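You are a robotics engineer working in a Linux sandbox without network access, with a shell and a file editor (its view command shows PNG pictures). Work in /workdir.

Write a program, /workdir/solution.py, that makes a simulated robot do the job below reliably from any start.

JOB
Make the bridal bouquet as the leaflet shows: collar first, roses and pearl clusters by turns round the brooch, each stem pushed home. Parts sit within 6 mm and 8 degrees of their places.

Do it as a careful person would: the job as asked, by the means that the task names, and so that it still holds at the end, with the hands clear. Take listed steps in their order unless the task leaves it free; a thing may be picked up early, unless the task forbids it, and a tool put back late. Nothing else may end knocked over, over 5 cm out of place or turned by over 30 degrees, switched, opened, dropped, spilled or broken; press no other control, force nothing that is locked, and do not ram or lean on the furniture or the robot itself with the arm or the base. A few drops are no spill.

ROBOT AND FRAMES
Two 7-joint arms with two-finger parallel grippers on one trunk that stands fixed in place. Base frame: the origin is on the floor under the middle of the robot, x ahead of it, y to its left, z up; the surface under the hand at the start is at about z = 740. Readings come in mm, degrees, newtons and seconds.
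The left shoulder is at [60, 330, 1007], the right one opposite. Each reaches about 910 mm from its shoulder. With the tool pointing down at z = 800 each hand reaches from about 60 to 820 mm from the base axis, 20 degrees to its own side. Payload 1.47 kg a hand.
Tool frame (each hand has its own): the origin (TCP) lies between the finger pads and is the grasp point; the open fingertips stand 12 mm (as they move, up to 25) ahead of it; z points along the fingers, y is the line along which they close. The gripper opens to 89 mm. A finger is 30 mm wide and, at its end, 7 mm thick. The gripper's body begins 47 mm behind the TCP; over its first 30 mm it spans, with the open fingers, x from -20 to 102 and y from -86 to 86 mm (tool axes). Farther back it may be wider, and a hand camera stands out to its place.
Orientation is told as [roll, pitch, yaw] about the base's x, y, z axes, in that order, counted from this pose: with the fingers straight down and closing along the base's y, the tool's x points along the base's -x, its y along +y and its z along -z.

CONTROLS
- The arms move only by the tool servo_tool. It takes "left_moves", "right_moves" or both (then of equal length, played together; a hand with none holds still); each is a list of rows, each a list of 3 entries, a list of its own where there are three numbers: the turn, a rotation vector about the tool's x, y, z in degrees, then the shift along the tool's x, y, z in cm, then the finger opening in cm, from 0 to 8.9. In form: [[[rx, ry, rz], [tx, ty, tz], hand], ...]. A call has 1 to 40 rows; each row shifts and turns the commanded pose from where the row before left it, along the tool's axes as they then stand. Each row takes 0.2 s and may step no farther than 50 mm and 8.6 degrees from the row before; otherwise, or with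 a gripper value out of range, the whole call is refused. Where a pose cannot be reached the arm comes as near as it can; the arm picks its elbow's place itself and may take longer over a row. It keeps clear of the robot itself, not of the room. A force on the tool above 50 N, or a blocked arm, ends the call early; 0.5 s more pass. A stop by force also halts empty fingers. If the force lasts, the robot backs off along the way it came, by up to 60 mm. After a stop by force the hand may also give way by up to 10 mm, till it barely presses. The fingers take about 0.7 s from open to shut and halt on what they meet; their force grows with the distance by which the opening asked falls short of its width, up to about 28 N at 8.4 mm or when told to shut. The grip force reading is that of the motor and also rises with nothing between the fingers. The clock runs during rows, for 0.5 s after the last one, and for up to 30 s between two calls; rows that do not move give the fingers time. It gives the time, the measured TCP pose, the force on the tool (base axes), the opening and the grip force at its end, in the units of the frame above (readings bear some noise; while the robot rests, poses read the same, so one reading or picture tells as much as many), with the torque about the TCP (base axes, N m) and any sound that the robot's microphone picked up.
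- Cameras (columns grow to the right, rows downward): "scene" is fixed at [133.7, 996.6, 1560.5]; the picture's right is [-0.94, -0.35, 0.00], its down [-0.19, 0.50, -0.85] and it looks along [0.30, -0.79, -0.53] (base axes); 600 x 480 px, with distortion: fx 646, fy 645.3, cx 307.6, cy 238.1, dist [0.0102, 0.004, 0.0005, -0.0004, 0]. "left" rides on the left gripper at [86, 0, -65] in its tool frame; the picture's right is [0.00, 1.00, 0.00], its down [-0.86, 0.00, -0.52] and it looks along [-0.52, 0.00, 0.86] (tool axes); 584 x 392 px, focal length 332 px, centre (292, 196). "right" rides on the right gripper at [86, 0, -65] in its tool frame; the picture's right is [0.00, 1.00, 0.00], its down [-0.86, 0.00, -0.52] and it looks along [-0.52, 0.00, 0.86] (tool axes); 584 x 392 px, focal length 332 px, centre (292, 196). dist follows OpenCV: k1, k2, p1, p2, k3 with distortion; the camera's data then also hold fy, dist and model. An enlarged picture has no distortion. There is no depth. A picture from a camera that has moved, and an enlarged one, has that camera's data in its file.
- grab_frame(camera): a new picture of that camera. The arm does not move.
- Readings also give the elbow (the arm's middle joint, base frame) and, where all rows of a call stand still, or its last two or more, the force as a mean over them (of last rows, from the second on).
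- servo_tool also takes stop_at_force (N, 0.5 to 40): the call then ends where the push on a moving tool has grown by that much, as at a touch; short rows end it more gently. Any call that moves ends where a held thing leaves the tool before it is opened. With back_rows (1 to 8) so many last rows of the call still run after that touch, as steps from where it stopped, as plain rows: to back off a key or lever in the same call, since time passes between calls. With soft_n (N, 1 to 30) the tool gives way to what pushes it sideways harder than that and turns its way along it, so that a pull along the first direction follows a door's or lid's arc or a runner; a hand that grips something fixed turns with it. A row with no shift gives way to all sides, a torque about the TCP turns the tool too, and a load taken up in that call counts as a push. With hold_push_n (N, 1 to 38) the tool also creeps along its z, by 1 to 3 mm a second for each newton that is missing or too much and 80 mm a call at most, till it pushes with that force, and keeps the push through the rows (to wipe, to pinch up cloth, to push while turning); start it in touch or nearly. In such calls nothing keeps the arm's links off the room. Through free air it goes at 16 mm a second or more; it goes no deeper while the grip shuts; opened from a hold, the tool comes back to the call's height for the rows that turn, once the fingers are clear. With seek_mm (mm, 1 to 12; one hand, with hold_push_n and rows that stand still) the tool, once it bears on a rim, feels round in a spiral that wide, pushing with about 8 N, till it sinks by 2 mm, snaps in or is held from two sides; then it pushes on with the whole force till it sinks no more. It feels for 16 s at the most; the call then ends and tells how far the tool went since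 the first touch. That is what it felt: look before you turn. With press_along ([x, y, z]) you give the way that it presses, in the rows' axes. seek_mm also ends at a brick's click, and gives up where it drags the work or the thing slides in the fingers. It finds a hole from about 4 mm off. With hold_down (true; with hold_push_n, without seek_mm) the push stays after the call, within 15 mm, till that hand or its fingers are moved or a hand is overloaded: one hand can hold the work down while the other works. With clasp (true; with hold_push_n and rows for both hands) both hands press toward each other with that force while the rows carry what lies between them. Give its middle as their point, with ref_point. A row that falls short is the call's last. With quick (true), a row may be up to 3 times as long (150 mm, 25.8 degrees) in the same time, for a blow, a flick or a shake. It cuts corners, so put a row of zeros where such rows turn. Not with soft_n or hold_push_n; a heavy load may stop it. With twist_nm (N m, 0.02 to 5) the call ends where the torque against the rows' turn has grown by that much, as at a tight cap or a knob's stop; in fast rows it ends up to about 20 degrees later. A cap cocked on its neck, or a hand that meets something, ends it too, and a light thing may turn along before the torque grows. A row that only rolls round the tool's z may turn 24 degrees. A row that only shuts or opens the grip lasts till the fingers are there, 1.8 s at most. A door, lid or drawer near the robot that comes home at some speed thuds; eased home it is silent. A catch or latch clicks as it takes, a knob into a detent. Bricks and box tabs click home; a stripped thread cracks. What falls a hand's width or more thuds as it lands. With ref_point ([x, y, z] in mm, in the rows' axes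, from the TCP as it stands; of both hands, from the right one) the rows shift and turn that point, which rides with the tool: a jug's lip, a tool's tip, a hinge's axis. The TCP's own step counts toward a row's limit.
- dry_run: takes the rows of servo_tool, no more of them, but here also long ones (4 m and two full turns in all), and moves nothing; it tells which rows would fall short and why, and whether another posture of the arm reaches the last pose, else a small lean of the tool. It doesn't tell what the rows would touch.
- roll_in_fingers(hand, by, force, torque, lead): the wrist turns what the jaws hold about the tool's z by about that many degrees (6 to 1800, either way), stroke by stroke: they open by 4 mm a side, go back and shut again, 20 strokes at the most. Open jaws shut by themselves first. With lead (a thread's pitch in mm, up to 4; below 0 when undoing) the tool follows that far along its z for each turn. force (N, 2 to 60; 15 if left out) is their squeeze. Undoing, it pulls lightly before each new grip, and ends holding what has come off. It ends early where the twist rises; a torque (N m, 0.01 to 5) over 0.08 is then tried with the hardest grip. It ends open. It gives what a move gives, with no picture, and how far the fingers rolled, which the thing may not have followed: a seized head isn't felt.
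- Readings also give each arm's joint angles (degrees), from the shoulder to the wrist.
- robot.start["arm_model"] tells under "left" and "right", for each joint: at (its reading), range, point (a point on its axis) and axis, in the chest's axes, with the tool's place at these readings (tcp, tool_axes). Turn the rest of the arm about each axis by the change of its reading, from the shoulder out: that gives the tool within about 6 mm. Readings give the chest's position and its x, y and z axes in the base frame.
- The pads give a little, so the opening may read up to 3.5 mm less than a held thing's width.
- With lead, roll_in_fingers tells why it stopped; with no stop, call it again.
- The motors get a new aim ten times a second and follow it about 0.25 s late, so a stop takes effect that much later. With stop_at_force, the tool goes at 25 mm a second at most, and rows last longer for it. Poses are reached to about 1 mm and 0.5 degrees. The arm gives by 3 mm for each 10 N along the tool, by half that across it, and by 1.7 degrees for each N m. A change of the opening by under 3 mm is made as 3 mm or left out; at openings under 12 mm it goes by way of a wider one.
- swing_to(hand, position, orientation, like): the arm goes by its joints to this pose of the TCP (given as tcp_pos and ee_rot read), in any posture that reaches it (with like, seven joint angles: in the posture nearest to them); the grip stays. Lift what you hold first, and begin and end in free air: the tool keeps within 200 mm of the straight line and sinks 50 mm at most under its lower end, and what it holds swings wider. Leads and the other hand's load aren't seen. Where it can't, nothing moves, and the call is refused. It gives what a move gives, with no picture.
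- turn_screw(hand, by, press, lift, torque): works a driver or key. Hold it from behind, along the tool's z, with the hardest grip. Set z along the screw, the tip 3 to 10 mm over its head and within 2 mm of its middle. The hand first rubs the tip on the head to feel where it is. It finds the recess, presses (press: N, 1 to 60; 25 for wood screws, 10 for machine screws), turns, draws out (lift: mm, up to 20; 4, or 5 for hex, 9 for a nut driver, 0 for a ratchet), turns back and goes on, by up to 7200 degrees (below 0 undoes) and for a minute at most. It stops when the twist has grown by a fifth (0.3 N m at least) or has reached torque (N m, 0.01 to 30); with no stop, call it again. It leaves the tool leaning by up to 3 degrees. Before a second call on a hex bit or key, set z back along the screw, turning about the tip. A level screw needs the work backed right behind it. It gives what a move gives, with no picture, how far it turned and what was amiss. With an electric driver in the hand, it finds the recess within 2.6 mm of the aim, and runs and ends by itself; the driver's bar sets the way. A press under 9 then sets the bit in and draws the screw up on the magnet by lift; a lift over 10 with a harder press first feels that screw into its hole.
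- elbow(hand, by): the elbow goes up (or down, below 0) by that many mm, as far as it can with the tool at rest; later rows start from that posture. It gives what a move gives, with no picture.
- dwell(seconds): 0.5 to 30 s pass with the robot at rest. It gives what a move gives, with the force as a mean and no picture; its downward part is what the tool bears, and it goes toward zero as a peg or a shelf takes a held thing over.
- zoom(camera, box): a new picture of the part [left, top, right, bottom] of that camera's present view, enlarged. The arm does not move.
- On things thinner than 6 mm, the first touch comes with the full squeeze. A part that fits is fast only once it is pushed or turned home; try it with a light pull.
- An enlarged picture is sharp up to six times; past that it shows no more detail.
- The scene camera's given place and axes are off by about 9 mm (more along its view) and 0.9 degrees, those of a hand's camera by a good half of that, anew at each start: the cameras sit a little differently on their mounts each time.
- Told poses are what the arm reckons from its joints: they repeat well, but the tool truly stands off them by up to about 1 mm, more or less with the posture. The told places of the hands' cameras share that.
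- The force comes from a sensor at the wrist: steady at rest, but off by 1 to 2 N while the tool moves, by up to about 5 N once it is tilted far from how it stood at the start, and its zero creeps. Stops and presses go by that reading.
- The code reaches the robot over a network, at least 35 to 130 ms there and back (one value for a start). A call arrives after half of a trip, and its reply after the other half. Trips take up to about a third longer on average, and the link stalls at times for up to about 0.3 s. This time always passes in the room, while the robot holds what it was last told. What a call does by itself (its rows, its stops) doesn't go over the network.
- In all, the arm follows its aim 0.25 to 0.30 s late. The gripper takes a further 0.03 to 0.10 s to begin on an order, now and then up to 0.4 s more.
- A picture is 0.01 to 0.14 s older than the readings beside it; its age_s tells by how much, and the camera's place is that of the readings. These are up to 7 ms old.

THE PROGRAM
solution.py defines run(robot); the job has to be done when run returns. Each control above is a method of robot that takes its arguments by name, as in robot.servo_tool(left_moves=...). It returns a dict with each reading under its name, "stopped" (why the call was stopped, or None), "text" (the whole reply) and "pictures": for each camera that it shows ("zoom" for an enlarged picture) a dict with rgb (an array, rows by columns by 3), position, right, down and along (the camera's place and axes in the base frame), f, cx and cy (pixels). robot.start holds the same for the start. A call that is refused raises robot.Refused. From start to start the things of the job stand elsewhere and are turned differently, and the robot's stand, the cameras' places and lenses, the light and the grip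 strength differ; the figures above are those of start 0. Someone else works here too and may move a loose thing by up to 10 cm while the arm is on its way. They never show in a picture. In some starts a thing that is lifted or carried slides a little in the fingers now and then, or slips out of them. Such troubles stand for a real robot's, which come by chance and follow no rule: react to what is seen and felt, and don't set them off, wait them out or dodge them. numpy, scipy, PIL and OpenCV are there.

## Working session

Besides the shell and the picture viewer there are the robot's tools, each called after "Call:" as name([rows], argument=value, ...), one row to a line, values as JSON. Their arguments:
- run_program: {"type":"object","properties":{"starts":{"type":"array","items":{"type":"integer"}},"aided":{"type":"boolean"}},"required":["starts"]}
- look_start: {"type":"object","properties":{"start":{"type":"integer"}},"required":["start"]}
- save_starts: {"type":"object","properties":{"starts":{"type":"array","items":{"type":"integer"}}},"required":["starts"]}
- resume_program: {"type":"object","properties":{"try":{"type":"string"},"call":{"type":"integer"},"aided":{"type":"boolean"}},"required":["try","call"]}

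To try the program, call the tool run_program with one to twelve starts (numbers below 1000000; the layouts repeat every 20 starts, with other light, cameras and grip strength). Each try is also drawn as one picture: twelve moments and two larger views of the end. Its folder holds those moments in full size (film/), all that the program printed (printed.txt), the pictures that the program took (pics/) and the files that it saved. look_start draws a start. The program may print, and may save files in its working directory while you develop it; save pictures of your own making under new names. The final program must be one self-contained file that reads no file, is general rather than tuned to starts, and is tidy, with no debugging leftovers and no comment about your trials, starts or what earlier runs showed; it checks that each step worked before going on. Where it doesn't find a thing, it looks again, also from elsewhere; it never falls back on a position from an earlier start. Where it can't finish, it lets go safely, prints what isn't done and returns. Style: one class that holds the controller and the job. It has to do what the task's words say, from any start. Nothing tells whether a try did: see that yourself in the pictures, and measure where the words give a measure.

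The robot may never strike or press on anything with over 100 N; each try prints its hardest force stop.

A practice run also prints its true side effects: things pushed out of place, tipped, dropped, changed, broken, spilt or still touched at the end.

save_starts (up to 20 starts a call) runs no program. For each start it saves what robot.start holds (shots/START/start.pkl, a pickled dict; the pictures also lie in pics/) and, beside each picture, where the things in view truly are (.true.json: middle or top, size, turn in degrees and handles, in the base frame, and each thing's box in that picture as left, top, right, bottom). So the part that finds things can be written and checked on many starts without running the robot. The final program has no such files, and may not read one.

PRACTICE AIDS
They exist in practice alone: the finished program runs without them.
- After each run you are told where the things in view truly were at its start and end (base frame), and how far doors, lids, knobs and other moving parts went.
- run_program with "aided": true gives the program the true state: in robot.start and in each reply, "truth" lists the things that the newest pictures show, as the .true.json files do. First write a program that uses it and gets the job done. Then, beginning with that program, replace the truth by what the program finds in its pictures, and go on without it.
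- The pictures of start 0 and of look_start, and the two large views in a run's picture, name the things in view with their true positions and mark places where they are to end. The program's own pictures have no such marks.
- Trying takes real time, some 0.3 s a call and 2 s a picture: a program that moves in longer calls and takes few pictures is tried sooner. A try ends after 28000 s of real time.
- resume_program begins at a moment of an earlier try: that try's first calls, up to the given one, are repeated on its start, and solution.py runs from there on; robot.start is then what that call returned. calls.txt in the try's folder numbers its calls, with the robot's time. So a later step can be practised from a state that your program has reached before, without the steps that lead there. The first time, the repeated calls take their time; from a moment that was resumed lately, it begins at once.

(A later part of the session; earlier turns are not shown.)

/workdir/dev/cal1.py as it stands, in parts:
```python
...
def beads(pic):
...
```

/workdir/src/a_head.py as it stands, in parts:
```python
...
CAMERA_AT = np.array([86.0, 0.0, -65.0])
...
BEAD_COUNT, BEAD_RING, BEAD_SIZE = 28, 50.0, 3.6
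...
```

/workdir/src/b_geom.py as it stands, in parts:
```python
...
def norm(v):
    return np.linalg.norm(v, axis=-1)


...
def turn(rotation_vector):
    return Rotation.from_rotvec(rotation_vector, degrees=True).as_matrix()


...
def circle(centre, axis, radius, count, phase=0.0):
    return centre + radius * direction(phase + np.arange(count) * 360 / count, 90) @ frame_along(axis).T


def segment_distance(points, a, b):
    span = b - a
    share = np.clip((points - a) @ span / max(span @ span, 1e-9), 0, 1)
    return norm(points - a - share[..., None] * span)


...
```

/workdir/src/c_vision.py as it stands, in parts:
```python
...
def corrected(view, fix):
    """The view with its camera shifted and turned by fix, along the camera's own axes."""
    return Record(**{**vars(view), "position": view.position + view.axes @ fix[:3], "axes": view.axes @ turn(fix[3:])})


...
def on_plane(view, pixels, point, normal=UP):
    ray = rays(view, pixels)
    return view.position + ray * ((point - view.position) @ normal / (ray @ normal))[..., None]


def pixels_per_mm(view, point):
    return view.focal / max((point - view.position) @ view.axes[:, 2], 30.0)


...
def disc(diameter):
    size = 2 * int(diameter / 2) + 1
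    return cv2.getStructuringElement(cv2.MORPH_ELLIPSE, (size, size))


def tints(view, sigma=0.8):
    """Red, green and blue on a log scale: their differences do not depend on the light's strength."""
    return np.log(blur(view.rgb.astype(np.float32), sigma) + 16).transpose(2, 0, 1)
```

Call:
run_program(starts=[0,2,3,5,7,8,11,12,13,15,16,18], aided=true)

```text
start 0: the program ran to its end; ended at 45 s after 34 calls; force stops 0; side effects: none; picture: runs/009_start0/film.png
truly, at the start (base frame, mm): bouquet holder middle [565.0, -83.0, 799.0], turned -168.0 degrees; pearl collar middle [513.0, -366.0, 761.0], turned 55.0 degrees; satin rose middle [494.0, 230.0, 788.0], turned -90.0 degrees; pearl cluster middle [419.0, 165.0, 791.0], turned -90.0 degrees; satin rose middle [533.0, 64.0, 766.0], turned -42.0 degrees; pearl cluster middle [494.0, 166.0, 791.0], turned -90.0 degrees; satin rose middle [419.0, 99.0, 788.0], turned -90.0 degrees; pearl cluster middle [419.0, 231.0, 791.0], turned -90.0 degrees; diamond brooch middle [572.0, 164.0, 797.0], turned -90.0 degrees; stem stand middle [495.0, 165.0, 753.0], turned -90.0 degrees; collar stand middle [568.0, -367.0, 745.0], turned -110.0 degrees; bouquet leaflet middle [778.0, 141.0, 873.0], turned -98.0 degrees
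truly, at the end (base frame, mm): bouquet holder middle [565.0, -83.0, 799.0], turned -168.0 degrees; satin rose middle [494.0, 230.0, 788.0], turned -90.0 degrees; pearl cluster middle [419.0, 165.0, 791.0], turned -90.0 degrees; satin rose middle [533.0, 64.0, 766.0], turned -42.0 degrees; pearl cluster middle [494.0, 166.0, 791.0], turned -90.0 degrees; satin rose middle [419.0, 99.0, 788.0], turned -90.0 degrees; pearl cluster middle [419.0, 231.0, 791.0], turned -90.0 degrees; diamond brooch middle [572.0, 164.0, 797.0], turned -90.0 degrees; stem stand middle [495.0, 165.0, 753.0], turned -90.0 degrees
ovc 7.4 [ 455. -382. 1043.] [ -0.  21. -60.] [   4.   -4.  -19.  108.   13.   91. -137.]
cal0 10.0 [ 488. -336.  881.] [  0.  -5. -50.] [  10.   -3.   -9.  136.   -6.   44. -125.]
cal1 15.3 [ 469. -418.  868.] [   0.   45. -130.] [  -5.   -2.  -25.  144.   64.   50. -129.]
cal2 21.1 [ 537. -380.  884.] [  0.   0. 150.] [ 14.   8. -20. 122.   3.  50.  22.]
cal3 25.4 [ 513. -319.  878.] [ 0. 35. 90.] [ 37.  12. -22. 123. -34.  62. 126.]
ovh 27.8 [ 455. -180. 1060.] [-5. 17. 88.] [ 44.  -8. -12. 111. -19.  83. 127.]
htop 30.2 [555. -45. 928.] [  0.  31. 105.] [ 51.  32. -13.  83. -22.  80. 120.]
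ovs 32.4 [ 423.  -11. 1063.] [-14.  10.  98.] [ 57.  -4.  -8. 107. -17.  73. 134.]
st0 34.3 [ 528.   10. 1017.] [  5. -10.  94.] [ 42.  20. -13.  84.  17.  77. 112.]
st1 36.3 [ 446.   14. 1017.] [ -8. -10.  85.] [ 52.  -2. -11. 114.   1.  55. 137.]
st2 45.0 [ 341.  128. 1015.] [  9. -10.  -2.] [  57.    2.    4.  110.   -6.   55. -116.]

start 2: the program ran to its end; ended at 46 s after 35 calls; force stops 0; side effects: none; picture: runs/009_start2/film.png
truly, at the start (base frame, mm): bouquet holder middle [509.0, -136.0, 799.0], turned 169.0 degrees; pearl collar middle [410.0, -468.0, 761.0], turned 110.0 degrees; satin rose middle [434.0, 141.0, 788.0], turned -79.0 degrees; pearl cluster middle [373.0, 62.0, 791.0], turned -79.0 degrees; satin rose middle [458.0, 13.0, 788.0], turned -79.0 degrees; pearl cluster middle [446.0, 78.0, 791.0], turned -79.0 degrees; satin rose middle [386.0, -1.0, 788.0], turned -79.0 degrees; pearl cluster middle [360.0, 127.0, 791.0], turned -79.0 degrees; diamond brooch middle [523.0, 91.0, 797.0], turned -79.0 degrees; stem stand middle [447.0, 77.0, 753.0], turned -79.0 degrees; collar stand middle [454.0, -399.0, 745.0], turned -92.0 degrees
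truly, at the end (base frame, mm): bouquet holder middle [509.0, -136.0, 799.0], turned 169.0 degrees; pearl collar middle [410.0, -468.0, 761.0], turned 110.0 degrees; satin rose middle [434.0, 141.0, 788.0], turned -79.0 degrees; pearl cluster middle [373.0, 62.0, 791.0], turned -79.0 degrees; satin rose middle [458.0, 13.0, 788.0], turned -79.0 degrees; pearl cluster middle [446.0, 78.0, 791.0], turned -79.0 degrees; satin rose middle [386.0, -1.0, 788.0], turned -79.0 degrees; pearl cluster middle [360.0, 127.0, 791.0], turned -79.0 degrees; diamond brooch middle [523.0, 91.0, 797.0], turned -79.0 degrees; stem stand middle [447.0, 77.0, 753.0], turned -79.0 degrees
ovc 9.0 [ 456. -382. 1042.] [  0.  21. -60.] [  39.   -6.  -53.  108.   11.   90. -135.]
cal0 11.2 [ 410. -418.  877.] [-15.  -5. -50.] [  36.  -11.  -42.  141.  -26.   58. -118.]
cal1 16.5 [ 367. -520.  868.] [  -0.   45. -130.] [  21.   -9.  -75.  144.   42.   58. -132.]
cal2 22.1 [ 434. -482.  884.] [  0.   0. 150.] [ 18.  -8. -40. 138.  -7.  48.  13.]
cal3 26.7 [ 410. -420.  878.] [ 0. 35. 90.] [ 18. -11. -14. 148. -47.  56. 126.]
ovh 29.5 [ 455. -179. 1060.] [-5. 17. 87.] [ 33.  -8.  -2. 111. -18.  82. 126.]
htop 31.4 [509. -96. 928.] [-0. 31. 90.] [ 38.  24.   1.  93. -24.  84. 136.]
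ovs 33.6 [ 424.  -12. 1064.] [-14.  10.  98.] [ 41.  -4.   7. 107. -16.  72. 133.]
st0 35.6 [ 480.  -78. 1017.] [  5. -11.  94.] [ 30.   2.  -4. 106.  13.  72. 108.]
st1 37.6 [ 409.  -76. 1018.] [  2. -11.  72.] [ 31. -14.   1. 125.  10.  63. 136.]
st2 46.4 [ 294.   41. 1017.] [  9. -10.  -2.] [  77.  -18.  -16.  130.  -11.   56. -112.]

start 3: the program ran to its end; ended at 52 s after 37 calls; force stops 0; side effects: none; picture: runs/009_start3/film.png
truly, at the start (base frame, mm): bouquet holder middle [527.0, -262.0, 799.0], turned -131.0 degrees; pearl collar middle [425.0, -515.0, 761.0], turned 164.0 degrees; satin rose middle [493.0, 31.0, 788.0], turned -122.0 degrees; pearl cluster middle [396.0, 16.0, 791.0], turned -122.0 degrees; satin rose middle [425.0, -79.0, 788.0], turned -122.0 degrees; pearl cluster middle [459.0, -23.0, 791.0], turned -122.0 degrees; satin rose middle [361.0, -41.0, 788.0], turned -122.0 degrees; pearl cluster middle [430.0, 71.0, 791.0], turned -122.0 degrees; diamond brooch middle [525.0, -66.0, 797.0], turned -122.0 degrees; stem stand middle [460.0, -24.0, 753.0], turned -122.0 degrees; bouquet leaflet middle [794.0, 39.0, 873.0], turned -109.0 degrees; collar stand middle [459.0, -493.0, 745.0], turned -89.0 degrees
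truly, at the end (base frame, mm): bouquet holder middle [527.0, -262.0, 799.0], turned -131.0 degrees; pearl collar middle [425.0, -515.0, 761.0], turned 164.0 degrees; satin rose middle [493.0, 31.0, 788.0], turned -122.0 degrees; pearl cluster middle [396.0, 16.0, 791.0], turned -122.0 degrees; satin rose middle [425.0, -79.0, 788.0], turned -122.0 degrees; pearl cluster middle [459.0, -23.0, 791.0], turned -122.0 degrees; satin rose middle [361.0, -41.0, 788.0], turned -122.0 degrees; pearl cluster middle [430.0, 71.0, 791.0], turned -122.0 degrees; diamond brooch middle [525.0, -66.0, 797.0], turned -122.0 degrees; stem stand middle [460.0, -24.0, 753.0], turned -122.0 degrees
ovc 9.5 [ 456. -382. 1043.] [ -0.  21. -60.] [  22.   -4.  -37.  108.   12.   91. -136.]
cal0 12.2 [ 409. -480.  881.] [ -0.  -5. -65.] [  13.  -15.  -35.  146.  -17.   44. -124.]
cal1 16.9 [ 382. -567.  868.] [   0.   45. -130.] [  -4.   11.  -56.  133.   54.   72. -142.]
cal2 22.4 [ 450. -529.  884.] [ -0.   0. 150.] [ 34.   0. -62. 131.   0.  48.   2.]
cal3 27.0 [ 426. -467.  878.] [-0. 35. 90.] [ 39. -10. -43. 145. -54.  55. 124.]
ovh 30.1 [ 456. -179. 1061.] [-5. 17. 87.] [ 54.  -8. -22. 110. -20.  84. 128.]
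htop 32.3 [ 538. -224.  928.] [ 0. 31. 75.] [ 49.  23. -30.  98. -14.  80. 129.]
ovs 35.9 [ 424.  -11. 1064.] [-14.  10.  98.] [ 65.  -4. -16. 107. -18.  73. 135.]
st0 38.2 [ 493. -179. 1018.] [  5. -10.  94.] [ 47.  -2. -33. 110.  11.  75.  97.]
st1 41.1 [ 372. -154. 1018.] [  2. -11.  53.] [ 46. -32. -16. 140.  -4.  62. 159.]
st2 51.6 [ 306.  -50. 1018.] [ -1. -11.  12.] [ 123.  -49.  -50.  132.  -46.   84. -102.]

start 5: the program ran to its end; ended at 53 s after 39 calls; force stops 0; side effects: none; picture: runs/009_start5/film.png
truly, at the start (base frame, mm): bouquet holder middle [493.0, -194.0, 799.0], turned 83.0 degrees; pearl collar middle [547.0, -477.0, 761.0], turned 131.0 degrees; satin rose middle [494.0, 79.0, 788.0], turned -90.0 degrees; pearl cluster middle [419.0, 15.0, 791.0], turned -90.0 degrees; satin rose middle [494.0, -51.0, 788.0], turned -90.0 degrees; pearl cluster middle [494.0, 16.0, 791.0], turned -90.0 degrees; satin rose middle [420.0, -51.0, 788.0], turned -90.0 degrees; pearl cluster middle [419.0, 80.0, 791.0], turned -90.0 degrees; diamond brooch middle [572.0, 14.0, 797.0], turned -90.0 degrees; stem stand middle [495.0, 15.0, 753.0], turned -90.0 degrees; collar stand middle [513.0, -504.0, 745.0], turned -98.0 degrees
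truly, at the end (base frame, mm): bouquet holder middle [493.0, -194.0, 799.0], turned 83.0 degrees; satin rose middle [494.0, 79.0, 788.0], turned -90.0 degrees; pearl cluster middle [419.0, 15.0, 791.0], turned -90.0 degrees; satin rose middle [494.0, -51.0, 788.0], turned -90.0 degrees; pearl cluster middle [494.0, 16.0, 791.0], turned -90.0 degrees; satin rose middle [420.0, -51.0, 788.0], turned -90.0 degrees; pearl cluster middle [419.0, 80.0, 791.0], turned -90.0 degrees; diamond brooch middle [572.0, 14.0, 797.0], turned -90.0 degrees; stem stand middle [495.0, 15.0, 753.0], turned -90.0 degrees
ovc 9.4 [ 455. -383. 1043.] [ -0.  21. -60.] [  18.   -4.  -34.  108.   12.   91. -137.]
cal0 12.0 [ 522. -448.  882.] [  0.  -5. -50.] [  18.    6.  -31.  127.   -0.   44. -143.]
cal1 17.0 [ 504. -529.  868.] [   0.   45. -130.] [  -7.   17.  -37.  123.   64.   67. -133.]
cal2 23.3 [ 571. -491.  885.] [ -0.   0. 150.] [ 30.  27. -55. 108.  26.  58.  -6.]
cal3 29.0 [ 546. -429.  878.] [-0. 35. 90.] [ 48.  19. -50. 122. -27.  49. 109.]
ovh 33.1 [ 444. -180. 1060.] [ -9.  19. 101.] [ 49. -16. -14. 120. -25.  76. 119.]
htop 35.0 [ 483. -156.  929.] [ -0.  31. 105.] [ 48.   8. -13. 116. -29.  70. 124.]
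ovs 37.2 [ 424.  -12. 1064.] [-14.  10.  98.] [ 54.  -4.  -5. 108. -17.  72. 134.]
st0 39.4 [ 528. -140. 1018.] [  5. -10.  94.] [ 35.   7. -20. 100.  14.  76.  98.]
st1 42.0 [ 397. -110. 1016.] [ -9. -10.  66.] [ 43. -25.  -7. 136.  -7.  55. 154.]
st2 52.5 [ 341.  -22. 1017.] [  9. -10.  -2.] [ 107.  -36.  -48.  132.  -35.   63. -104.]

start 7: the program ran to its end; ended at 48 s after 37 calls; force stops 0; side effects: none; picture: runs/009_start7/film.png
truly, at the start (base frame, mm): bouquet holder middle [490.0, -205.0, 799.0], turned 88.0 degrees; pearl collar middle [460.0, -385.0, 761.0], turned 174.0 degrees; satin rose middle [494.0, 130.0, 788.0], turned -90.0 degrees; pearl cluster middle [421.0, 64.0, 791.0], turned -90.0 degrees; satin rose middle [494.0, 0.0, 788.0], turned -90.0 degrees; pearl cluster middle [494.0, 66.0, 791.0], turned -90.0 degrees; satin rose middle [444.0, -35.0, 767.0], turned -3.0 degrees; pearl cluster middle [419.0, 131.0, 791.0], turned -90.0 degrees; diamond brooch middle [572.0, 64.0, 797.0], turned -90.0 degrees; stem stand middle [495.0, 65.0, 753.0], turned -90.0 degrees; collar stand middle [471.0, -413.0, 745.0], turned -106.0 degrees; bouquet leaflet middle [827.0, 135.0, 873.0], turned -102.0 degrees
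truly, at the end (base frame, mm): bouquet holder middle [490.0, -205.0, 799.0], turned 88.0 degrees; pearl collar middle [460.0, -385.0, 761.0], turned 174.0 degrees; satin rose middle [494.0, 130.0, 788.0], turned -90.0 degrees; pearl cluster middle [421.0, 64.0, 791.0], turned -90.0 degrees; satin rose middle [494.0, 0.0, 788.0], turned -90.0 degrees; pearl cluster middle [494.0, 66.0, 791.0], turned -90.0 degrees; satin rose middle [444.0, -35.0, 767.0], turned -3.0 degrees; pearl cluster middle [419.0, 131.0, 791.0], turned -90.0 degrees; diamond brooch middle [572.0, 64.0, 797.0], turned -90.0 degrees; stem stand middle [495.0, 65.0, 753.0], turned -90.0 degrees
ovc 9.3 [ 455. -382. 1043.] [  0.  21. -60.] [  31.   -5.  -46.  108.   11.   90. -135.]
cal0 11.9 [ 435. -355.  881.] [ -0.  -5. -50.] [  30.  -15.  -32.  146.  -17.   44. -119.]
cal1 17.2 [ 416. -437.  868.] [  -0.   45. -130.] [  29.  -18.  -66.  152.   45.   43. -122.]
cal2 23.9 [ 484. -399.  884.] [  0.  -0. 150.] [ 26.  -1. -35. 133.  -1.  48.  22.]
cal3 28.3 [ 460. -337.  878.] [ 0. 35. 90.] [ 38.   2. -22. 134. -38.  61. 130.]
ovh 30.6 [ 455. -179. 1060.] [-5. 17. 87.] [ 44.  -8. -13. 111. -19.  83. 127.]
htop 32.4 [ 489. -166.  928.] [ 0. 31. 90.] [ 48.  13. -16. 109. -23.  77. 131.]
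ovs 34.7 [ 423.  -11. 1064.] [-14.  10.  98.] [ 55.  -4.  -6. 107. -17.  73. 134.]
st0 36.7 [ 528.  -90. 1017.] [  5. -10.  93.] [ 38.  11. -18.  96.  15.  76. 103.]
st1 38.4 [ 456.  -88. 1017.] [  3. -11.  72.] [ 42.  -7. -14. 118.   8.  63. 133.]
st2 48.0 [ 341.   28. 1017.] [  9. -10.  -1.] [  82.  -16.  -27.  127.  -12.   55. -118.]

start 8: the program ran to its end; ended at 55 s after 40 calls; force stops 0; side effects: none; picture: runs/009_start8/film.png
truly, at the start (base frame, mm): bouquet holder middle [529.0, -215.0, 799.0], turned -104.0 degrees; pearl collar middle [537.0, -473.0, 761.0], turned 125.0 degrees; satin rose middle [544.0, 129.0, 788.0], turned -90.0 degrees; pearl cluster middle [469.0, 65.0, 791.0], turned -90.0 degrees; satin rose middle [544.0, -1.0, 788.0], turned -90.0 degrees; pearl cluster middle [544.0, 66.0, 791.0], turned -90.0 degrees; satin rose middle [470.0, -1.0, 788.0], turned -90.0 degrees; pearl cluster middle [469.0, 130.0, 791.0], turned -90.0 degrees; diamond brooch middle [622.0, 64.0, 797.0], turned -90.0 degrees; stem stand middle [545.0, 65.0, 753.0], turned -90.0 degrees
truly, at the end (base frame, mm): bouquet holder middle [529.0, -215.0, 799.0], turned -104.0 degrees; pearl collar middle [537.0, -473.0, 761.0], turned 125.0 degrees; satin rose middle [544.0, 129.0, 788.0], turned -90.0 degrees; pearl cluster middle [469.0, 65.0, 791.0], turned -90.0 degrees; satin rose middle [544.0, -1.0, 788.0], turned -90.0 degrees; pearl cluster middle [544.0, 66.0, 791.0], turned -90.0 degrees; satin rose middle [470.0, -1.0, 788.0], turned -90.0 degrees; pearl cluster middle [469.0, 130.0, 791.0], turned -90.0 degrees; diamond brooch middle [622.0, 64.0, 797.0], turned -90.0 degrees; stem stand middle [545.0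, 65.0, 753.0], turned -90.0 degrees
ovc 7.1 [ 456. -383. 1043.] [  0.  21. -60.] [  40.   -6.  -54.  108.   10.   90. -134.]
cal0 9.9 [ 512. -444.  882.] [  0.  -5. -50.] [  37.    5.  -51.  130.    1.   43. -144.]
cal1 15.0 [ 493. -525.  868.] [  -0.   45. -130.] [   8.   20.  -53.  125.   67.   71. -135.]
cal2 21.7 [ 561. -487.  885.] [  0.   0. 150.] [ 36.  28. -60. 110.  29.  58.  -7.]
cal3 27.5 [ 537. -425.  878.] [ 0. 35. 90.] [ 68.  30. -71. 125. -10.  45.  96.]
ovh 32.0 [ 445. -180. 1060.] [ -9.  19. 101.] [ 64. -18. -27. 120. -29.  78. 122.]
htop 34.3 [ 529. -175.  929.] [ 0. 31. 90.] [ 60.  21. -34. 103. -17.  75. 123.]
ovs 37.8 [ 424.  -11. 1065.] [-14.   9.  98.] [ 72.  -4. -23. 107. -18.  73. 135.]
st0 40.3 [ 577.  -90. 1017.] [  5. -11.  94.] [ 47.  23. -34.  83.  24.  82.  96.]
st1 44.5 [ 437.  -57. 1015.] [-18.  -7.  78.] [ 40. -14.  -0. 129. -13.  49. 149.]
st2 55.1 [ 390.   28. 1018.] [  9. -10.  -2.] [  70.   -9.  -21.  121.   -6.   53. -127.]

start 11: the program ran to its end; ended at 45 s after 34 calls; force stops 0; side effects: none; picture: runs/009_start11/film.png
truly, at the start (base frame, mm): bouquet holder middle [466.0, -107.0, 799.0], turned -170.0 degrees; pearl collar middle [377.0, -384.0, 759.0], turned -40.0 degrees; satin rose middle [396.0, 213.0, 788.0], turned -90.0 degrees; pearl cluster middle [321.0, 149.0, 791.0], turned -90.0 degrees; satin rose middle [396.0, 83.0, 788.0], turned -90.0 degrees; pearl cluster middle [396.0, 149.0, 791.0], turned -90.0 degrees; satin rose middle [322.0, 82.0, 788.0], turned -90.0 degrees; pearl cluster middle [320.0, 214.0, 791.0], turned -90.0 degrees; diamond brooch middle [474.0, 148.0, 797.0], turned -90.0 degrees; stem stand middle [397.0, 148.0, 753.0], turned -90.0 degrees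; collar stand middle [411.0, -299.0, 745.0], turned -104.0 degrees
truly, at the end (base frame, mm): bouquet holder middle [466.0, -107.0, 799.0], turned -170.0 degrees; satin rose middle [396.0, 213.0, 788.0], turned -90.0 degrees; pearl cluster middle [321.0, 149.0, 791.0], turned -90.0 degrees; satin rose middle [396.0, 83.0, 788.0], turned -90.0 degrees; pearl cluster middle [396.0, 149.0, 791.0], turned -90.0 degrees; satin rose middle [322.0, 82.0, 788.0], turned -90.0 degrees; pearl cluster middle [320.0, 214.0, 791.0], turned -90.0 degrees; diamond brooch middle [474.0, 148.0, 797.0], turned -90.0 degrees; stem stand middle [397.0, 148.0, 753.0], turned -90.0 degrees; bouquet leaflet middle [739.0, 235.0, 873.0], turned -87.0 degrees
ovc 7.1 [ 456. -383. 1043.] [ -0.  21. -60.] [  35.   -5.  -49.  108.   11.   91. -135.]
cal0 9.6 [ 377. -334.  875.] [-15.  -5. -50.] [  39.  -17.  -32.  147.  -24.   61. -106.]
cal1 14.2 [ 360. -454.  863.] [ -15.   45. -130.] [  19.   -1.  -67.  143.   42.   70. -130.]
cal2 20.1 [ 400. -398.  882.] [ -0.   0. 150.] [ 10. -18. -21. 149.  -9.  48.  25.]
cal3 24.8 [ 376. -336.  875.] [ 0. 35. 90.] [  8. -13.  11. 150. -35.  61. 131.]
ovh 27.4 [ 454. -180. 1060.] [-5. 17. 87.] [ 14.  -9.  15. 111. -15.  82. 124.]
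htop 29.6 [455. -68. 929.] [ -0.  31. 105.] [ 27.  16.  21. 106. -32.  80. 135.]
ovs 31.7 [ 423.  -12. 1065.] [-14.   9.  99.] [ 25.  -4.  22. 108. -15.  72. 132.]
st0 33.8 [ 429.   -6. 1018.] [  5. -10.  94.] [ 20.   1.  16. 108.  12.  70. 118.]
st1 35.8 [ 348.   -3. 1018.] [ -8. -10.  85.] [ 24. -19.  22. 130.   9.  55. 137.]
st2 44.7 [ 242.  111. 1017.] [  9. -10.  -2.] [  60.   -9.   10.  122.   -6.   55. -107.]

start 12: the program ran to its end; ended at 44 s after 34 calls; force stops 0; side effects: none; picture: runs/009_start12/film.png
truly, at the start (base frame, mm): bouquet holder middle [460.0, -78.0, 799.0], turned 60.0 degrees; pearl collar middle [421.0, -306.0, 761.0], turned -161.0 degrees; satin rose middle [394.0, 180.0, 788.0], turned -90.0 degrees; pearl cluster middle [319.0, 116.0, 791.0], turned -90.0 degrees; satin rose middle [394.0, 50.0, 788.0], turned -90.0 degrees; pearl cluster middle [394.0, 115.0, 791.0], turned -90.0 degrees; satin rose middle [302.0, 7.0, 751.0], turned -65.0 degrees; pearl cluster middle [319.0, 181.0, 791.0], turned -90.0 degrees; diamond brooch middle [472.0, 114.0, 797.0], turned -90.0 degrees; stem stand middle [395.0, 115.0, 753.0], turned -90.0 degrees; bouquet leaflet middle [709.0, 106.0, 873.0], turned -104.0 degrees; collar stand middle [450.0, -381.0, 745.0], turned -114.0 degrees
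truly, at the end (base frame, mm): bouquet holder middle [460.0, -78.0, 799.0], turned 60.0 degrees; pearl collar middle [421.0, -306.0, 761.0], turned -161.0 degrees; satin rose middle [394.0, 180.0, 788.0], turned -90.0 degrees; pearl cluster middle [319.0, 116.0, 791.0], turned -90.0 degrees; satin rose middle [394.0, 50.0, 788.0], turned -90.0 degrees; pearl cluster middle [394.0, 115.0, 791.0], turned -90.0 degrees; satin rose middle [302.0, 7.0, 751.0], turned -65.0 degrees; pearl cluster middle [319.0, 181.0, 791.0], turned -90.0 degrees; diamond brooch middle [472.0, 114.0, 797.0], turned -90.0 degrees; stem stand middle [395.0, 115.0, 753.0], turned -90.0 degrees
ovc 7.2 [ 456. -382. 1043.] [ -0.  21. -60.] [  13.   -4.  -28.  107.   13.   91. -137.]
cal0 9.8 [ 396. -276.  881.] [  0.  -5. -50.] [  20.  -20.   -8.  153.  -10.   45. -112.]
cal1 14.8 [ 404. -376.  865.] [ -15.   45. -130.] [   6.   -5.  -39.  147.   50.   61. -123.]
cal2 20.7 [ 445. -320.  884.] [ -0.   0. 150.] [ 11. -10.  -9. 142.  -2.  47.  33.]
cal3 25.1 [ 422. -258.  878.] [ 0. 35. 90.] [ 19.   0.  10. 134. -33.  67. 137.]
ovh 27.3 [ 465. -181. 1061.] [-1. 16. 74.] [ 18.  -1.   9. 102. -12.  90. 134.]
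htop 29.4 [450. -39. 930.] [ -0.  31. 105.] [ 32.  19.  19. 102. -31.  82. 136.]
ovs 31.4 [ 424.  -11. 1064.] [-13.  10.  98.] [ 28.  -4.  20. 107. -15.  72. 132.]
st0 33.4 [ 428.  -39. 1018.] [  5. -11.  94.] [ 22.  -3.  11. 112.  13.  70. 114.]
st1 35.4 [ 346.  -36. 1017.] [ -8. -10.  85.] [ 28. -24.  16. 134.   9.  56. 134.]
st2 44.1 [ 241.   78. 1017.] [  9. -10.  -1.] [  76.  -15.   -7.  128.   -9.   56. -106.]

start 13: the program ran to its end; ended at 48 s after 36 calls; force stops 0; side effects: none; picture: runs/009_start13/film.png
truly, at the start (base frame, mm): bouquet holder middle [384.0, -161.0, 799.0], turned -146.0 degrees; pearl collar middle [374.0, -497.0, 759.0], turned 16.0 degrees; satin rose middle [394.0, 129.0, 788.0], turned -90.0 degrees; pearl cluster middle [319.0, 65.0, 791.0], turned -90.0 degrees; satin rose middle [394.0, -1.0, 788.0], turned -90.0 degrees; pearl cluster middle [394.0, 66.0, 791.0], turned -90.0 degrees; satin rose middle [320.0, -1.0, 788.0], turned -90.0 degrees; pearl cluster middle [319.0, 130.0, 791.0], turned -90.0 degrees; diamond brooch middle [472.0, 64.0, 797.0], turned -90.0 degrees; stem stand middle [395.0, 65.0, 753.0], turned -90.0 degrees; collar stand middle [428.0, -411.0, 745.0], turned -96.0 degrees; bouquet leaflet middle [720.0, 145.0, 873.0], turned -96.0 degrees
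truly, at the end (base frame, mm): bouquet holder middle [384.0, -161.0, 799.0], turned -146.0 degrees; pearl collar middle [374.0, -497.0, 759.0], turned 16.0 degrees; satin rose middle [394.0, 129.0, 788.0], turned -90.0 degrees; pearl cluster middle [319.0, 65.0, 791.0], turned -90.0 degrees; satin rose middle [394.0, -1.0, 788.0], turned -90.0 degrees; pearl cluster middle [394.0, 66.0, 791.0], turned -90.0 degrees; satin rose middle [320.0, -1.0, 788.0], turned -90.0 degrees; pearl cluster middle [319.0, 130.0, 791.0], turned -90.0 degrees; diamond brooch middle [472.0, 64.0, 797.0], turned -90.0 degrees; stem stand middle [395.0, 65.0, 753.0], turned -90.0 degrees
ovc 9.7 [ 456. -383. 1042.] [ -0.  21. -60.] [  41.   -6.  -54.  108.   10.   90. -134.]
cal0 12.0 [ 374. -447.  875.] [-15.  -5. -50.] [  34.  -20.  -44.  147.  -33.   59. -118.]
cal1 18.1 [ 330. -549.  866.] [   0.   45. -130.] [   4.   -2.  -66.  142.   44.   67. -140.]
cal2 23.6 [ 398. -511.  883.] [  0.   0. 150.] [  3. -11. -31. 142.  -8.  48.   8.]
cal3 28.6 [ 386. -451.  876.] [ 0. 35. 75.] [  3.  -9.  -5. 146. -41.  60. 130.]
ovh 31.5 [ 455. -180. 1060.] [-5. 17. 87.] [ 18.  -8.  11. 111. -16.  82. 124.]
htop 33.5 [ 372. -123.  929.] [ -0.  31. 105.] [ 26.  -3.  22. 128. -26.  75. 134.]
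ovs 35.6 [ 424.  -11. 1065.] [-14.  10.  98.] [ 26.  -4.  22. 107. -15.  72. 132.]
st0 37.6 [ 428.  -90. 1018.] [  5. -10.  94.] [ 18.  -7.   9. 117.  13.  72. 108.]
st1 39.5 [ 357.  -89. 1018.] [  3. -10.  72.] [ 22. -24.  11. 134.  15.  65. 134.]
st2 48.2 [ 241.   28. 1018.] [  9. -10.  -2.] [  80.  -25.  -13.  135.  -13.   58. -105.]

start 15: the program ran to its end; ended at 47 s after 35 calls; force stops 0; side effects: none; picture: runs/009_start15/film.png
truly, at the start (base frame, mm): bouquet holder middle [476.0, -131.0, 799.0], turned -56.0 degrees; pearl collar middle [361.0, -371.0, 761.0], turned -180.0 degrees; satin rose middle [394.0, 230.0, 788.0], turned -90.0 degrees; pearl cluster middle [319.0, 164.0, 791.0], turned -90.0 degrees; satin rose middle [420.0, 42.0, 751.0], turned -54.0 degrees; pearl cluster middle [394.0, 166.0, 791.0], turned -90.0 degrees; satin rose middle [319.0, 99.0, 788.0], turned -90.0 degrees; pearl cluster middle [319.0, 231.0, 791.0], turned -90.0 degrees; diamond brooch middle [472.0, 164.0, 797.0], turned -90.0 degrees; stem stand middle [395.0, 165.0, 753.0], turned -90.0 degrees; bouquet leaflet middle [727.0, 115.0, 873.0], turned -77.0 degrees; collar stand middle [362.0, -327.0, 745.0], turned -90.0 degrees
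truly, at the end (base frame, mm): bouquet holder middle [479.0, -57.0, 799.0], turned -51.0 degrees; pearl collar middle [361.0, -371.0, 761.0], turned -180.0 degrees; satin rose middle [394.0, 230.0, 788.0], turned -90.0 degrees; pearl cluster middle [319.0, 164.0, 791.0], turned -90.0 degrees; satin rose middle [420.0, 42.0, 751.0], turned -54.0 degrees; pearl cluster middle [394.0, 166.0, 791.0], turned -90.0 degrees; satin rose middle [319.0, 99.0, 788.0], turned -90.0 degrees; pearl cluster middle [319.0, 231.0, 791.0], turned -90.0 degrees; diamond brooch middle [472.0, 164.0, 797.0], turned -90.0 degrees; stem stand middle [395.0, 165.0, 753.0], turned -90.0 degrees
ovc 7.3 [ 455. -382. 1042.] [ -0.  21. -60.] [  18.   -4.  -33.  108.   12.   91. -137.]
cal0 9.8 [ 360. -322.  877.] [-15.  -5. -50.] [  24.  -18.  -14.  149.  -18.   60. -108.]
cal1 14.5 [ 344. -441.  865.] [ -15.   45. -130.] [   2.   -7.  -50.  147.   38.   68. -128.]
cal2 20.5 [ 385. -384.  884.] [ -0.  -0. 150.] [ -4. -21.  -6. 152.  -3.  49.  22.]
cal3 25.2 [ 360. -323.  878.] [-0. 35. 90.] [ -6. -18.  29. 152. -28.  60. 128.]
ovh 27.9 [ 455. -179. 1060.] [-5. 17. 87.] [ -3.  -9.  30. 111. -13.  81. 121.]
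htop 30.1 [465. -92. 928.] [ -0.  31. 105.] [  9.  16.  38. 109. -36.  80. 136.]
ovs 32.5 [ 423.  -11. 1064.] [-14.  10.  99.] [  7.  -5.  40. 108. -14.  72. 131.]
st0 34.6 [ 428.   11. 1017.] [  5. -11.  93.] [  3.   4.  36. 106.  10.  69. 121.]
st1 36.8 [ 346.   14. 1016.] [ -8. -10.  85.] [  8. -20.  38. 128.  15.  56. 134.]
st2 46.9 [ 240.  128. 1016.] [  9. -10.  -2.] [  55.   -6.   16.  119.   -6.   56. -106.]

start 16: the program ran to its end; ended at 51 s after 39 calls; force stops 0; side effects: none; picture: runs/009_start16/film.png
truly, at the start (base frame, mm): bouquet holder middle [570.0, -154.0, 799.0], turned 88.0 degrees; pearl collar middle [590.0, -512.0, 758.0], turned -5.0 degrees; satin rose middle [543.0, 138.0, 788.0], turned -88.0 degrees; pearl cluster middle [470.0, 71.0, 791.0], turned -88.0 degrees; satin rose middle [547.0, 9.0, 788.0], turned -88.0 degrees; pearl cluster middle [545.0, 74.0, 791.0], turned -88.0 degrees; satin rose middle [457.0, -88.0, 751.0], turned -99.0 degrees; pearl cluster middle [468.0, 137.0, 791.0], turned -88.0 degrees; diamond brooch middle [623.0, 76.0, 797.0], turned -88.0 degrees; collar stand middle [574.0, -419.0, 745.0], turned -78.0 degrees; stem stand middle [546.0, 74.0, 753.0], turned -88.0 degrees
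truly, at the end (base frame, mm): bouquet holder middle [570.0, -154.0, 799.0], turned 88.0 degrees; pearl collar middle [590.0, -512.0, 758.0], turned -5.0 degrees; satin rose middle [543.0, 138.0, 788.0], turned -88.0 degrees; pearl cluster middle [470.0, 71.0, 791.0], turned -88.0 degrees; satin rose middle [547.0, 9.0, 788.0], turned -88.0 degrees; pearl cluster middle [545.0, 74.0, 791.0], turned -88.0 degrees; satin rose middle [457.0, -88.0, 751.0], turned -99.0 degrees; pearl cluster middle [468.0, 137.0, 791.0], turned -88.0 degrees; diamond brooch middle [623.0, 76.0, 797.0], turned -88.0 degrees; stem stand middle [546.0, 74.0, 753.0], turned -88.0 degrees
ovc 8.9 [ 456. -382. 1042.] [ -0.  21. -60.] [  32.   -5.  -46.  108.   11.   91. -136.]
cal0 11.2 [ 566. -483.  878.] [  0.  -5. -50.] [  24.   19.  -43.  116.   14.   47. -156.]
cal1 16.8 [ 546. -564.  864.] [  -0.   45. -130.] [ -18.   26.  -27.  111.   63.   69. -130.]
cal2 23.0 [ 614. -526.  881.] [ -0.   0. 150.] [  1.  29. -25.  95.  14.  59.   2.]
cal3 28.5 [ 590. -464.  875.] [ 0. 35. 90.] [ 22.  23. -27. 111. -32.  51. 108.]
ovh 31.6 [ 435. -184. 1057.] [-12.  21. 114.] [ 42. -24.  -8. 130. -28.  68. 108.]
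htop 33.9 [ 550. -119.  928.] [  0.  31. 120.] [ 41.  16.  -7. 107. -33.  64. 111.]
ovs 36.1 [ 414.  -14. 1061.] [-19.  13. 111.] [ 48. -10.   2. 117. -22.  64. 125.]
st0 38.2 [ 568.  -82. 1017.] [ -5. -11. 106.] [ 32.  12. -11.  96.  14.  66.  91.]
st1 40.9 [ 438.  -47. 1014.] [-18.  -7.  79.] [ 47. -13.  -6. 128. -15.  49. 152.]
st2 51.1 [ 392.   38. 1016.] [  9. -10.  -2.] [  73.   -7.  -23.  120.   -6.   54. -127.]

start 18: the program ran to its end; ended at 48 s after 39 calls; force stops 0; side effects: none; picture: runs/009_start18/film.png
truly, at the start (base frame, mm): bouquet holder middle [487.0, -56.0, 799.0], turned -93.0 degrees; pearl collar middle [517.0, -313.0, 761.0], turned -70.0 degrees; satin rose middle [491.0, 248.0, 788.0], turned -83.0 degrees; pearl cluster middle [424.0, 175.0, 791.0], turned -83.0 degrees; satin rose middle [506.0, 119.0, 788.0], turned -83.0 degrees; pearl cluster middle [498.0, 184.0, 791.0], turned -83.0 degrees; satin rose middle [433.0, 110.0, 788.0], turned -83.0 degrees; pearl cluster middle [416.0, 240.0, 791.0], turned -83.0 degrees; diamond brooch middle [576.0, 192.0, 797.0], turned -83.0 degrees; stem stand middle [499.0, 184.0, 753.0], turned -83.0 degrees; collar stand middle [544.0, -240.0, 745.0], turned -101.0 degrees
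truly, at the end (base frame, mm): bouquet holder middle [487.0, -56.0, 799.0], turned -93.0 degrees; satin rose middle [491.0, 248.0, 788.0], turned -83.0 degrees; pearl cluster middle [424.0, 175.0, 791.0], turned -83.0 degrees; satin rose middle [506.0, 119.0, 788.0], turned -83.0 degrees; pearl cluster middle [498.0, 184.0, 791.0], turned -83.0 degrees; satin rose middle [433.0, 110.0, 788.0], turned -83.0 degrees; pearl cluster middle [416.0, 240.0, 791.0], turned -83.0 degrees; diamond brooch middle [576.0, 192.0, 797.0], turned -83.0 degrees; stem stand middle [499.0, 184.0, 753.0], turned -83.0 degrees
ovc 7.2 [ 456. -383. 1043.] [ -0.  21. -60.] [  37.   -6.  -51.  108.   11.   91. -135.]
cal0 9.8 [ 492. -283.  881.] [ -0.  -5. -50.] [  43.   -2.  -35.  134.   -7.   45. -117.]
cal1 13.1 [ 473. -366.  867.] [   0.   45. -130.] [  36.   -9.  -56.  149.   65.   39. -124.]
cal2 19.0 [ 541. -327.  884.] [  0.  -0. 150.] [ 55.  14. -57. 121.  16.  52.  19.]
cal3 24.4 [ 517. -265.  877.] [ 0. 35. 90.] [ 60.  19. -40. 118. -24.  63. 123.]
ovh 27.8 [ 455. -179. 1060.] [-5. 17. 87.] [ 67. -10. -33. 111. -22.  84. 130.]
htop 29.9 [476. -17. 928.] [  0.  31. 105.] [ 72.  27. -29.  93. -14.  79. 123.]
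ovs 32.8 [ 424.  -12. 1063.] [-13.  10.  98.] [ 77.  -4. -27. 107. -18.  73. 135.]
st0 34.7 [ 532.   29. 1016.] [  5. -10.  94.] [ 55.  25. -30.  79.  24.  80. 109.]
st1 37.9 [ 451.   33. 1017.] [ -8. -10.  85.] [ 48.   1.  -6. 111.   2.  55. 138.]
st2 47.4 [ 345.  148. 1016.] [  9. -10.  -2.] [  48.    6.   14.  106.   -7.   56. -115.]
```

```bash
cd /workdir; cat > src/d_collar.py <<'E'


# ---------------------------------------------------------------- the collar
# Its pose is a row: x, y, z, tilt about x, tilt about y, and the bearing of a bead.

def collar_axis(collar):
    return turn([collar[3], collar[4], 0.0])[:, 2]


def red_beads(view, near):
    """The pixels of the small red spots in a picture; near tells how far away they are."""
    size = BEAD_SIZE * pixels_per_mm(view, near)
    red, green, _ = tints(view, 0.18 * size)
    spots = cv2.morphologyEx(red - green, cv2.MORPH_TOPHAT, disc(2 * size + 2))
    _, labels, stats, _ = cv2.connectedComponentsWithStats((spots > 0.09).astype(np.uint8))
    rows, columns = np.nonzero(labels)
    spot, strength = labels[rows, columns], np.minimum(spots[rows, columns], 0.25) - 0.085
    total, across, down = (np.bincount(spot, strength * factor, len(stats)) for factor in (1, columns, rows))
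    extent, area = stats[:, 2:4].max(1), stats[:, 4]
    good = (total > 0.02 * size ** 2) & (extent < 2 * size + 2) & (area > 0.45 * extent ** 2)
    return np.column_stack([across[good], down[good]]) / total[good, None]


def bead_bearings(collar, view, pixels):
    """Each spot's distance from the collar's axis and its bearing, in the plane of the beads."""
    axes = turn([collar[3], collar[4], 0.0])
    x, y, _ = ((on_plane(view, pixels, collar[:3], axes[:, 2]) - collar[:3]) @ axes).T
    return np.hypot(x, y), np.degrees(np.arctan2(y, x))


def bead_misses(collar, view, pixels):
    """How far each spot lies from the nearest bead: outwards, and along the ring."""
    radius, bearing = bead_bearings(collar, view, pixels)
    pitch = 360 / BEAD_COUNT
    return np.column_stack([radius - BEAD_RING,
                            BEAD_RING * np.radians((bearing - collar[5] + pitch / 2) % pitch - pitch / 2)])


def with_bead_bearing(collar, sightings):
    bearings = np.concatenate([bead_bearings(collar, view, pixels)[1] for view, pixels in sightings])
    return np.append(collar[:5], np.angle(np.exp(1j * BEAD_COUNT * np.radians(bearings)).sum(), deg=True) / BEAD_COUNT)


def find_collar(view, near, reach, tilt=10.0, enough=14):
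    """The collar within reach of a place and the pixels of its beads, or None. It may lean by about tilt."""
    pixels = red_beads(view, near)
    flat = on_plane(view, pixels, near)[:, :2]
    close = norm(flat - near[:2]) < reach + BEAD_RING + 10
    pixels, flat = pixels[close], flat[close]
    if len(pixels) < enough:
        return None
    centres = grid(near[:2], reach, 3.0)
    votes = sum(np.exp(-0.5 * ((norm(centres - spot) - BEAD_RING) / 3) ** 2) for spot in flat)
    best = None
    for _ in range(3):
        centre = centres[votes.argmax()]
        votes = np.where(norm(centres - centre) < 25, 0, votes)
        ring = pixels[np.abs(norm(flat - centre) - BEAD_RING) < 11]
        if len(ring) < enough:
            continue
        expected = np.array([*centre, near[2], 0, 0, 0])
        doubt = np.array([50, 50, 2 * tilt, 2 * tilt, 2 * tilt, 1e3])
        for lean in ((0, 0), (1, 1), (1, -1), (-1, 1), (-1, -1)):
            collar = expected + tilt * np.array([0, 0, 0, *lean, 0])
            for parts in (1, 2):
                collar = least_squares(
                    lambda c: np.append(bead_misses(c, view, ring)[:, :parts], 0.5 * (c - expected) / doubt),
                    with_bead_bearing(collar, [(view, ring)]), loss="cauchy", f_scale=2.0 / parts ** 2, max_nfev=25).x
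            misses = norm(bead_misses(collar, view, ring))
            score = np.sum(np.exp(-misses ** 2))
            if np.sum(misses < 1.2) >= enough and (best is None or score > best.score):
                best = Record(pose=collar, pixels=ring[misses < 1.2], score=score)
    return best


def calibrate(sightings, collar):
    """From views of the collar from all sides: the error of the camera's mount, the collar, the misfit."""
    doubt = np.array([6, 6, 8, 0.6, 0.6, 0.6])

    def misses(unknown, parts):
        seen = [bead_misses(unknown[6:], corrected(view, unknown[:6]), pixels)[:, :parts] for view, pixels in sightings]
        return np.append(np.vstack(seen), 1.5 * unknown[:6] / doubt)

    unknown = least_squares(misses, np.append(np.zeros(6), collar), args=(1,)).x
    unknown[6:] = with_bead_bearing(unknown[6:], [(corrected(view, unknown[:6]), pixels) for view, pixels in sightings])
    fit = least_squares(misses, unknown, args=(2,), loss="soft_l1")
    return fit.x[:6], fit.x[6:], np.std(fit.fun)
E
python3 - <<'E'
p='/workdir/src/b_geom.py'; s=open(p).read()
s=s.replace('''def segment_distance(''','''def grid(centre, reach, step):
    """Rows of points that cover a square round a point of the plane."""
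    steps = np.arange(-round(reach / step), round(reach / step) + 1) * step
    return centre + np.stack(np.meshgrid(steps, steps), -1).reshape(-1, 2)


def segment_distance(''',1)
open(p,'w').write(s)
E
cat > dev/lib.py <<'E'
import glob,pickle,time,sys
for _f in sorted(glob.glob('/workdir/src/[a-f]_*.py')): exec(compile(open(_f).read(),_f,'exec'))
np.set_printoptions(precision=2,suppress=True,linewidth=180)
RUNS=sorted(glob.glob('/workdir/runs/00[89]_start*'),key=lambda r:int(r.split('start')[1]))
def load(r): return {k:Record(**v) for k,v in pickle.load(open(r+'/views.pkl','rb')).items()}
def truth(v,name): return [t for t in v.truth if t['name']==name]
def mont(ims,out,cols=3):
    ims=list(ims)
    while len(ims)%cols: ims.append(np.zeros_like(ims[0]))
    cv2.imwrite('/workdir/pics/'+out,np.vstack([np.hstack(ims[i:i+cols]) for i in range(0,len(ims),cols)])[:,:,::-1])
def dots(im,px,col=(0,255,0),r=1):
    for q in np.reshape(px,(-1,2)): cv2.circle(im,(int(round(q[0])),int(round(q[1]))),r,col,1 if r>1 else -1)
    return im
E
cat > dev/t1.py <<'E'
exec(open('/workdir/dev/lib.py').read())
fixes={}
for r in RUNS:
    V=load(r); t=time.time()
    f=find_collar(V['ovc'],np.array([460,-390,764.]),260)
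    C=truth(V['cal0'],'pearl collar')[0]['centre']
    print(r[-7:],'ovc',f and (f.pose,len(f.pixels)),C,round(time.time()-t,2), len(red_beads(V['ovc'],np.array([460,-390,764.]))))
    for mode in (0,1):
        S=[]
        for k in range(4):
            v=V[f'cal{k}']
            if mode:
                P,R=v.tool; v=Record(**vars(v)); v.position=P+R@CAMERA_AT
            g=find_collar(v,np.array(C)+[0,0,3],25)
            if g: S.append((v,g.pixels))
        fix,c,e=calibrate(S,np.r_[C,0,0,0])
        print('    ',[len(p) for _,p in S],fix,c,round(e,3),round(time.time()-t,2))
        if mode==0: fixes[r]=fix
pickle.dump(fixes,open('/workdir/dev/fixes.pkl','wb'))
E
python3 dev/t1.py
```

```text
_start0 ovc (array([ 509.7 , -361.92,  774.42,   -0.3 ,    0.17,    3.67]), 15) [513.0, -366.0, 761.0] 0.07 16
     [28, 28, 28, 28] [-0.03  1.9  12.43 -0.11  0.06  0.04] [ 512.46 -366.34  763.38   -0.09    0.04    3.64] 0.172 0.34
     [28, 28, 28, 28] [-0.17  1.54 12.59 -0.1   0.06  0.03] [ 513.   -366.47  762.89   -0.1     0.02    3.65] 0.175 0.61
_start1 ovc None [524.0, -471.0, 758.0] 0.01 6
     [24, 28, 24, 28] [-1.07 -0.43  5.85 -0.35  0.17  0.12] [ 522.87 -471.98  760.47   12.75    6.24    0.67] 0.161 0.26
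     [24, 28, 23, 28] [-1.   -0.75  6.05 -0.34  0.17  0.11] [ 522.93 -471.56  759.95   12.76    6.27    0.67] 0.165 0.52
_start2 ovc None [410.0, -468.0, 761.0] 0.0 10
     [28, 28, 28, 28] [ 1.23 -0.64  0.1  -0.16 -0.06  0.03] [ 408.67 -468.37  763.96    0.23    0.26   -5.96] 0.179 0.26
     [28, 28, 28, 28] [ 1.42 -1.01  0.22 -0.13 -0.06  0.03] [ 408.49 -467.92  763.56    0.23    0.27   -5.96] 0.186 0.5
_start3 ovc None [425.0, -515.0, 761.0] 0.01 0
     [28, 28, 28, 28] [ 1.94 -4.48 -2.15 -0.3   0.11 -0.12] [ 426.11 -515.31  763.29   -0.03    0.18   -2.73] 0.287 0.25
     [28, 28, 28, 28] [ 1.87 -5.08 -2.13 -0.32  0.11 -0.12] [ 425.89 -514.8   763.02   -0.04    0.15   -2.72] 0.28 0.51
_start5 ovc (array([ 547.19, -471.89,  760.93,    0.61,    0.11,    2.65]), 21) [547.0, -477.0, 761.0] 0.06 22
     [28, 28, 28, 28] [-3.42  2.81 -0.78 -0.25 -0.21 -0.06] [ 545.12 -476.97  763.21    0.19    0.21    2.56] 0.141 0.31
     [28, 28, 28, 28] [-3.37  2.5  -0.98 -0.2  -0.2  -0.05] [ 545.54 -476.73  763.18    0.15    0.17    2.54] 0.135 0.55
_start7 ovc (array([ 461.45, -388.13,  747.12,    0.58,    0.65,   -5.99]), 16) [460.0, -385.0, 761.0] 0.07 17
     [28, 28, 28, 28] [  0.34  -1.74 -15.64  -0.15   0.01  -0.08] [ 459.96 -384.65  762.85    0.04    0.04   -5.88] 0.231 0.34
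     [28, 28, 28, 28] [  0.38  -2.03 -12.33  -0.12   0.    -0.01] [ 460.24 -384.95  762.37    0.03    0.03   -5.96] 0.206 0.6
_start8 ovc None [537.0, -473.0, 761.0] 0.01 7
     [24, 28, 25, 28] [ 0.38 -0.5  11.28 -0.22  0.12  0.02] [ 537.26 -474.74  762.25   19.46   -6.12   -5.3 ] 0.191 0.31
     [24, 28, 27, 28] [ 0.45 -1.12 11.46 -0.22  0.11  0.02] [ 536.82 -474.44  761.76   19.47   -6.14   -5.3 ] 0.204 0.61
start11 ovc None [377.0, -384.0, 759.0] 0.01 5
     [20, 28, 28, 28] [-4.19  0.55 -5.11 -0.25  0.03  0.  ] [ 377.62 -384.31  759.98   15.34   -4.01   -2.26] 0.145 0.33
     [20, 28, 28, 28] [-4.32  0.43 -5.06 -0.17  0.03  0.05] [ 377.87 -383.94  759.61   15.29   -4.04   -2.29] 0.194 0.66
start12 ovc None [421.0, -306.0, 761.0] 0.01 0
     [28, 28, 28, 28] [ 1.75 -0.29 -7.4  -0.22  0.24  0.04] [ 420.94 -304.73  761.66    0.13   -0.03    6.31] 0.185 0.27
     [28, 28, 28, 28] [ 1.79 -0.55 -7.5  -0.2   0.22  0.09] [ 421.15 -305.05  761.56    0.16   -0.      6.25] 0.254 0.54
start13 ovc None [374.0, -497.0, 759.0] 0.01 5
     [21, 28, 28, 28] [-4.95  1.17 -6.54 -0.39 -0.17 -0.16] [ 374.91 -497.27  761.     15.47   -1.78    3.91] 0.231 0.35
     [21, 28, 28, 28] [-4.67  0.75 -6.13 -0.37 -0.2  -0.17] [ 374.34 -497.19  760.23   15.47   -1.79    3.91] 0.187 0.69
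start14 ovc None [407.0, -495.0, 761.0] 0.01 4
     [28, 28, 28, 28] [-0.18  0.6  -8.16  0.16  0.04  0.03] [ 407.47 -495.01  762.68   -0.24    0.11    4.15] 0.147 0.27
     [28, 28, 28, 28] [ 0.02  0.18 -8.06  0.14  0.04  0.04] [ 406.92 -495.1   762.35   -0.24    0.09    4.14] 0.179 0.54
start15 ovc (array([ 360.91, -362.57,  754.81,    0.48,    1.14,    0.18]), 22) [361.0, -371.0, 761.0] 0.07 22
     [28, 28, 28, 28] [-5.75  4.97 -6.96 -0.38 -0.    0.01] [ 360.01 -370.5   763.17   -0.09    0.06    0.29] 0.181 0.33
     [28, 28, 28, 28] [-5.57  4.55 -6.27 -0.41 -0.02  0.08] [ 360.1  -370.94  762.21    0.      0.12    0.21] 0.201 0.58
start16 ovc None [590.0, -512.0, 758.0] 0.01 13
     [25, 28, 21, 28] [-2.41 -3.02  9.65 -0.04  0.15  0.16] [ 589.89 -512.43  759.75   13.8     2.79   -5.46] 0.213 0.27
     [25, 28, 21, 28] [-2.51 -3.38  9.81 -0.03  0.17  0.21] [ 590.43 -512.35  759.33   13.79    2.78   -5.52] 0.252 0.57
start18 ovc None [517.0, -313.0, 761.0] 0.01 2
     [28, 28, 28, 28] [ 3.09 -1.22 10.68  0.14  0.21  0.05] [ 517.19 -313.57  762.65    0.02   -0.09   -6.  ] 0.213 0.28
     [28, 28, 28, 28] [ 3.11 -1.52 10.65  0.15  0.22 -0.01] [ 517.8  -313.51  762.25    0.01   -0.12   -5.94] 0.175 0.57
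```

```bash
cd /workdir; cat > dev/t2.py <<'E'
exec(open('/workdir/dev/lib.py').read())
mont([load(r)['ovc'].rgb for r in RUNS[:12]],'a.png',3)
mont([load(r)['ovh'].rgb for r in RUNS[2:14]],'b.png',3)
E
python3 dev/t2.py
```

```text
(no output)
```

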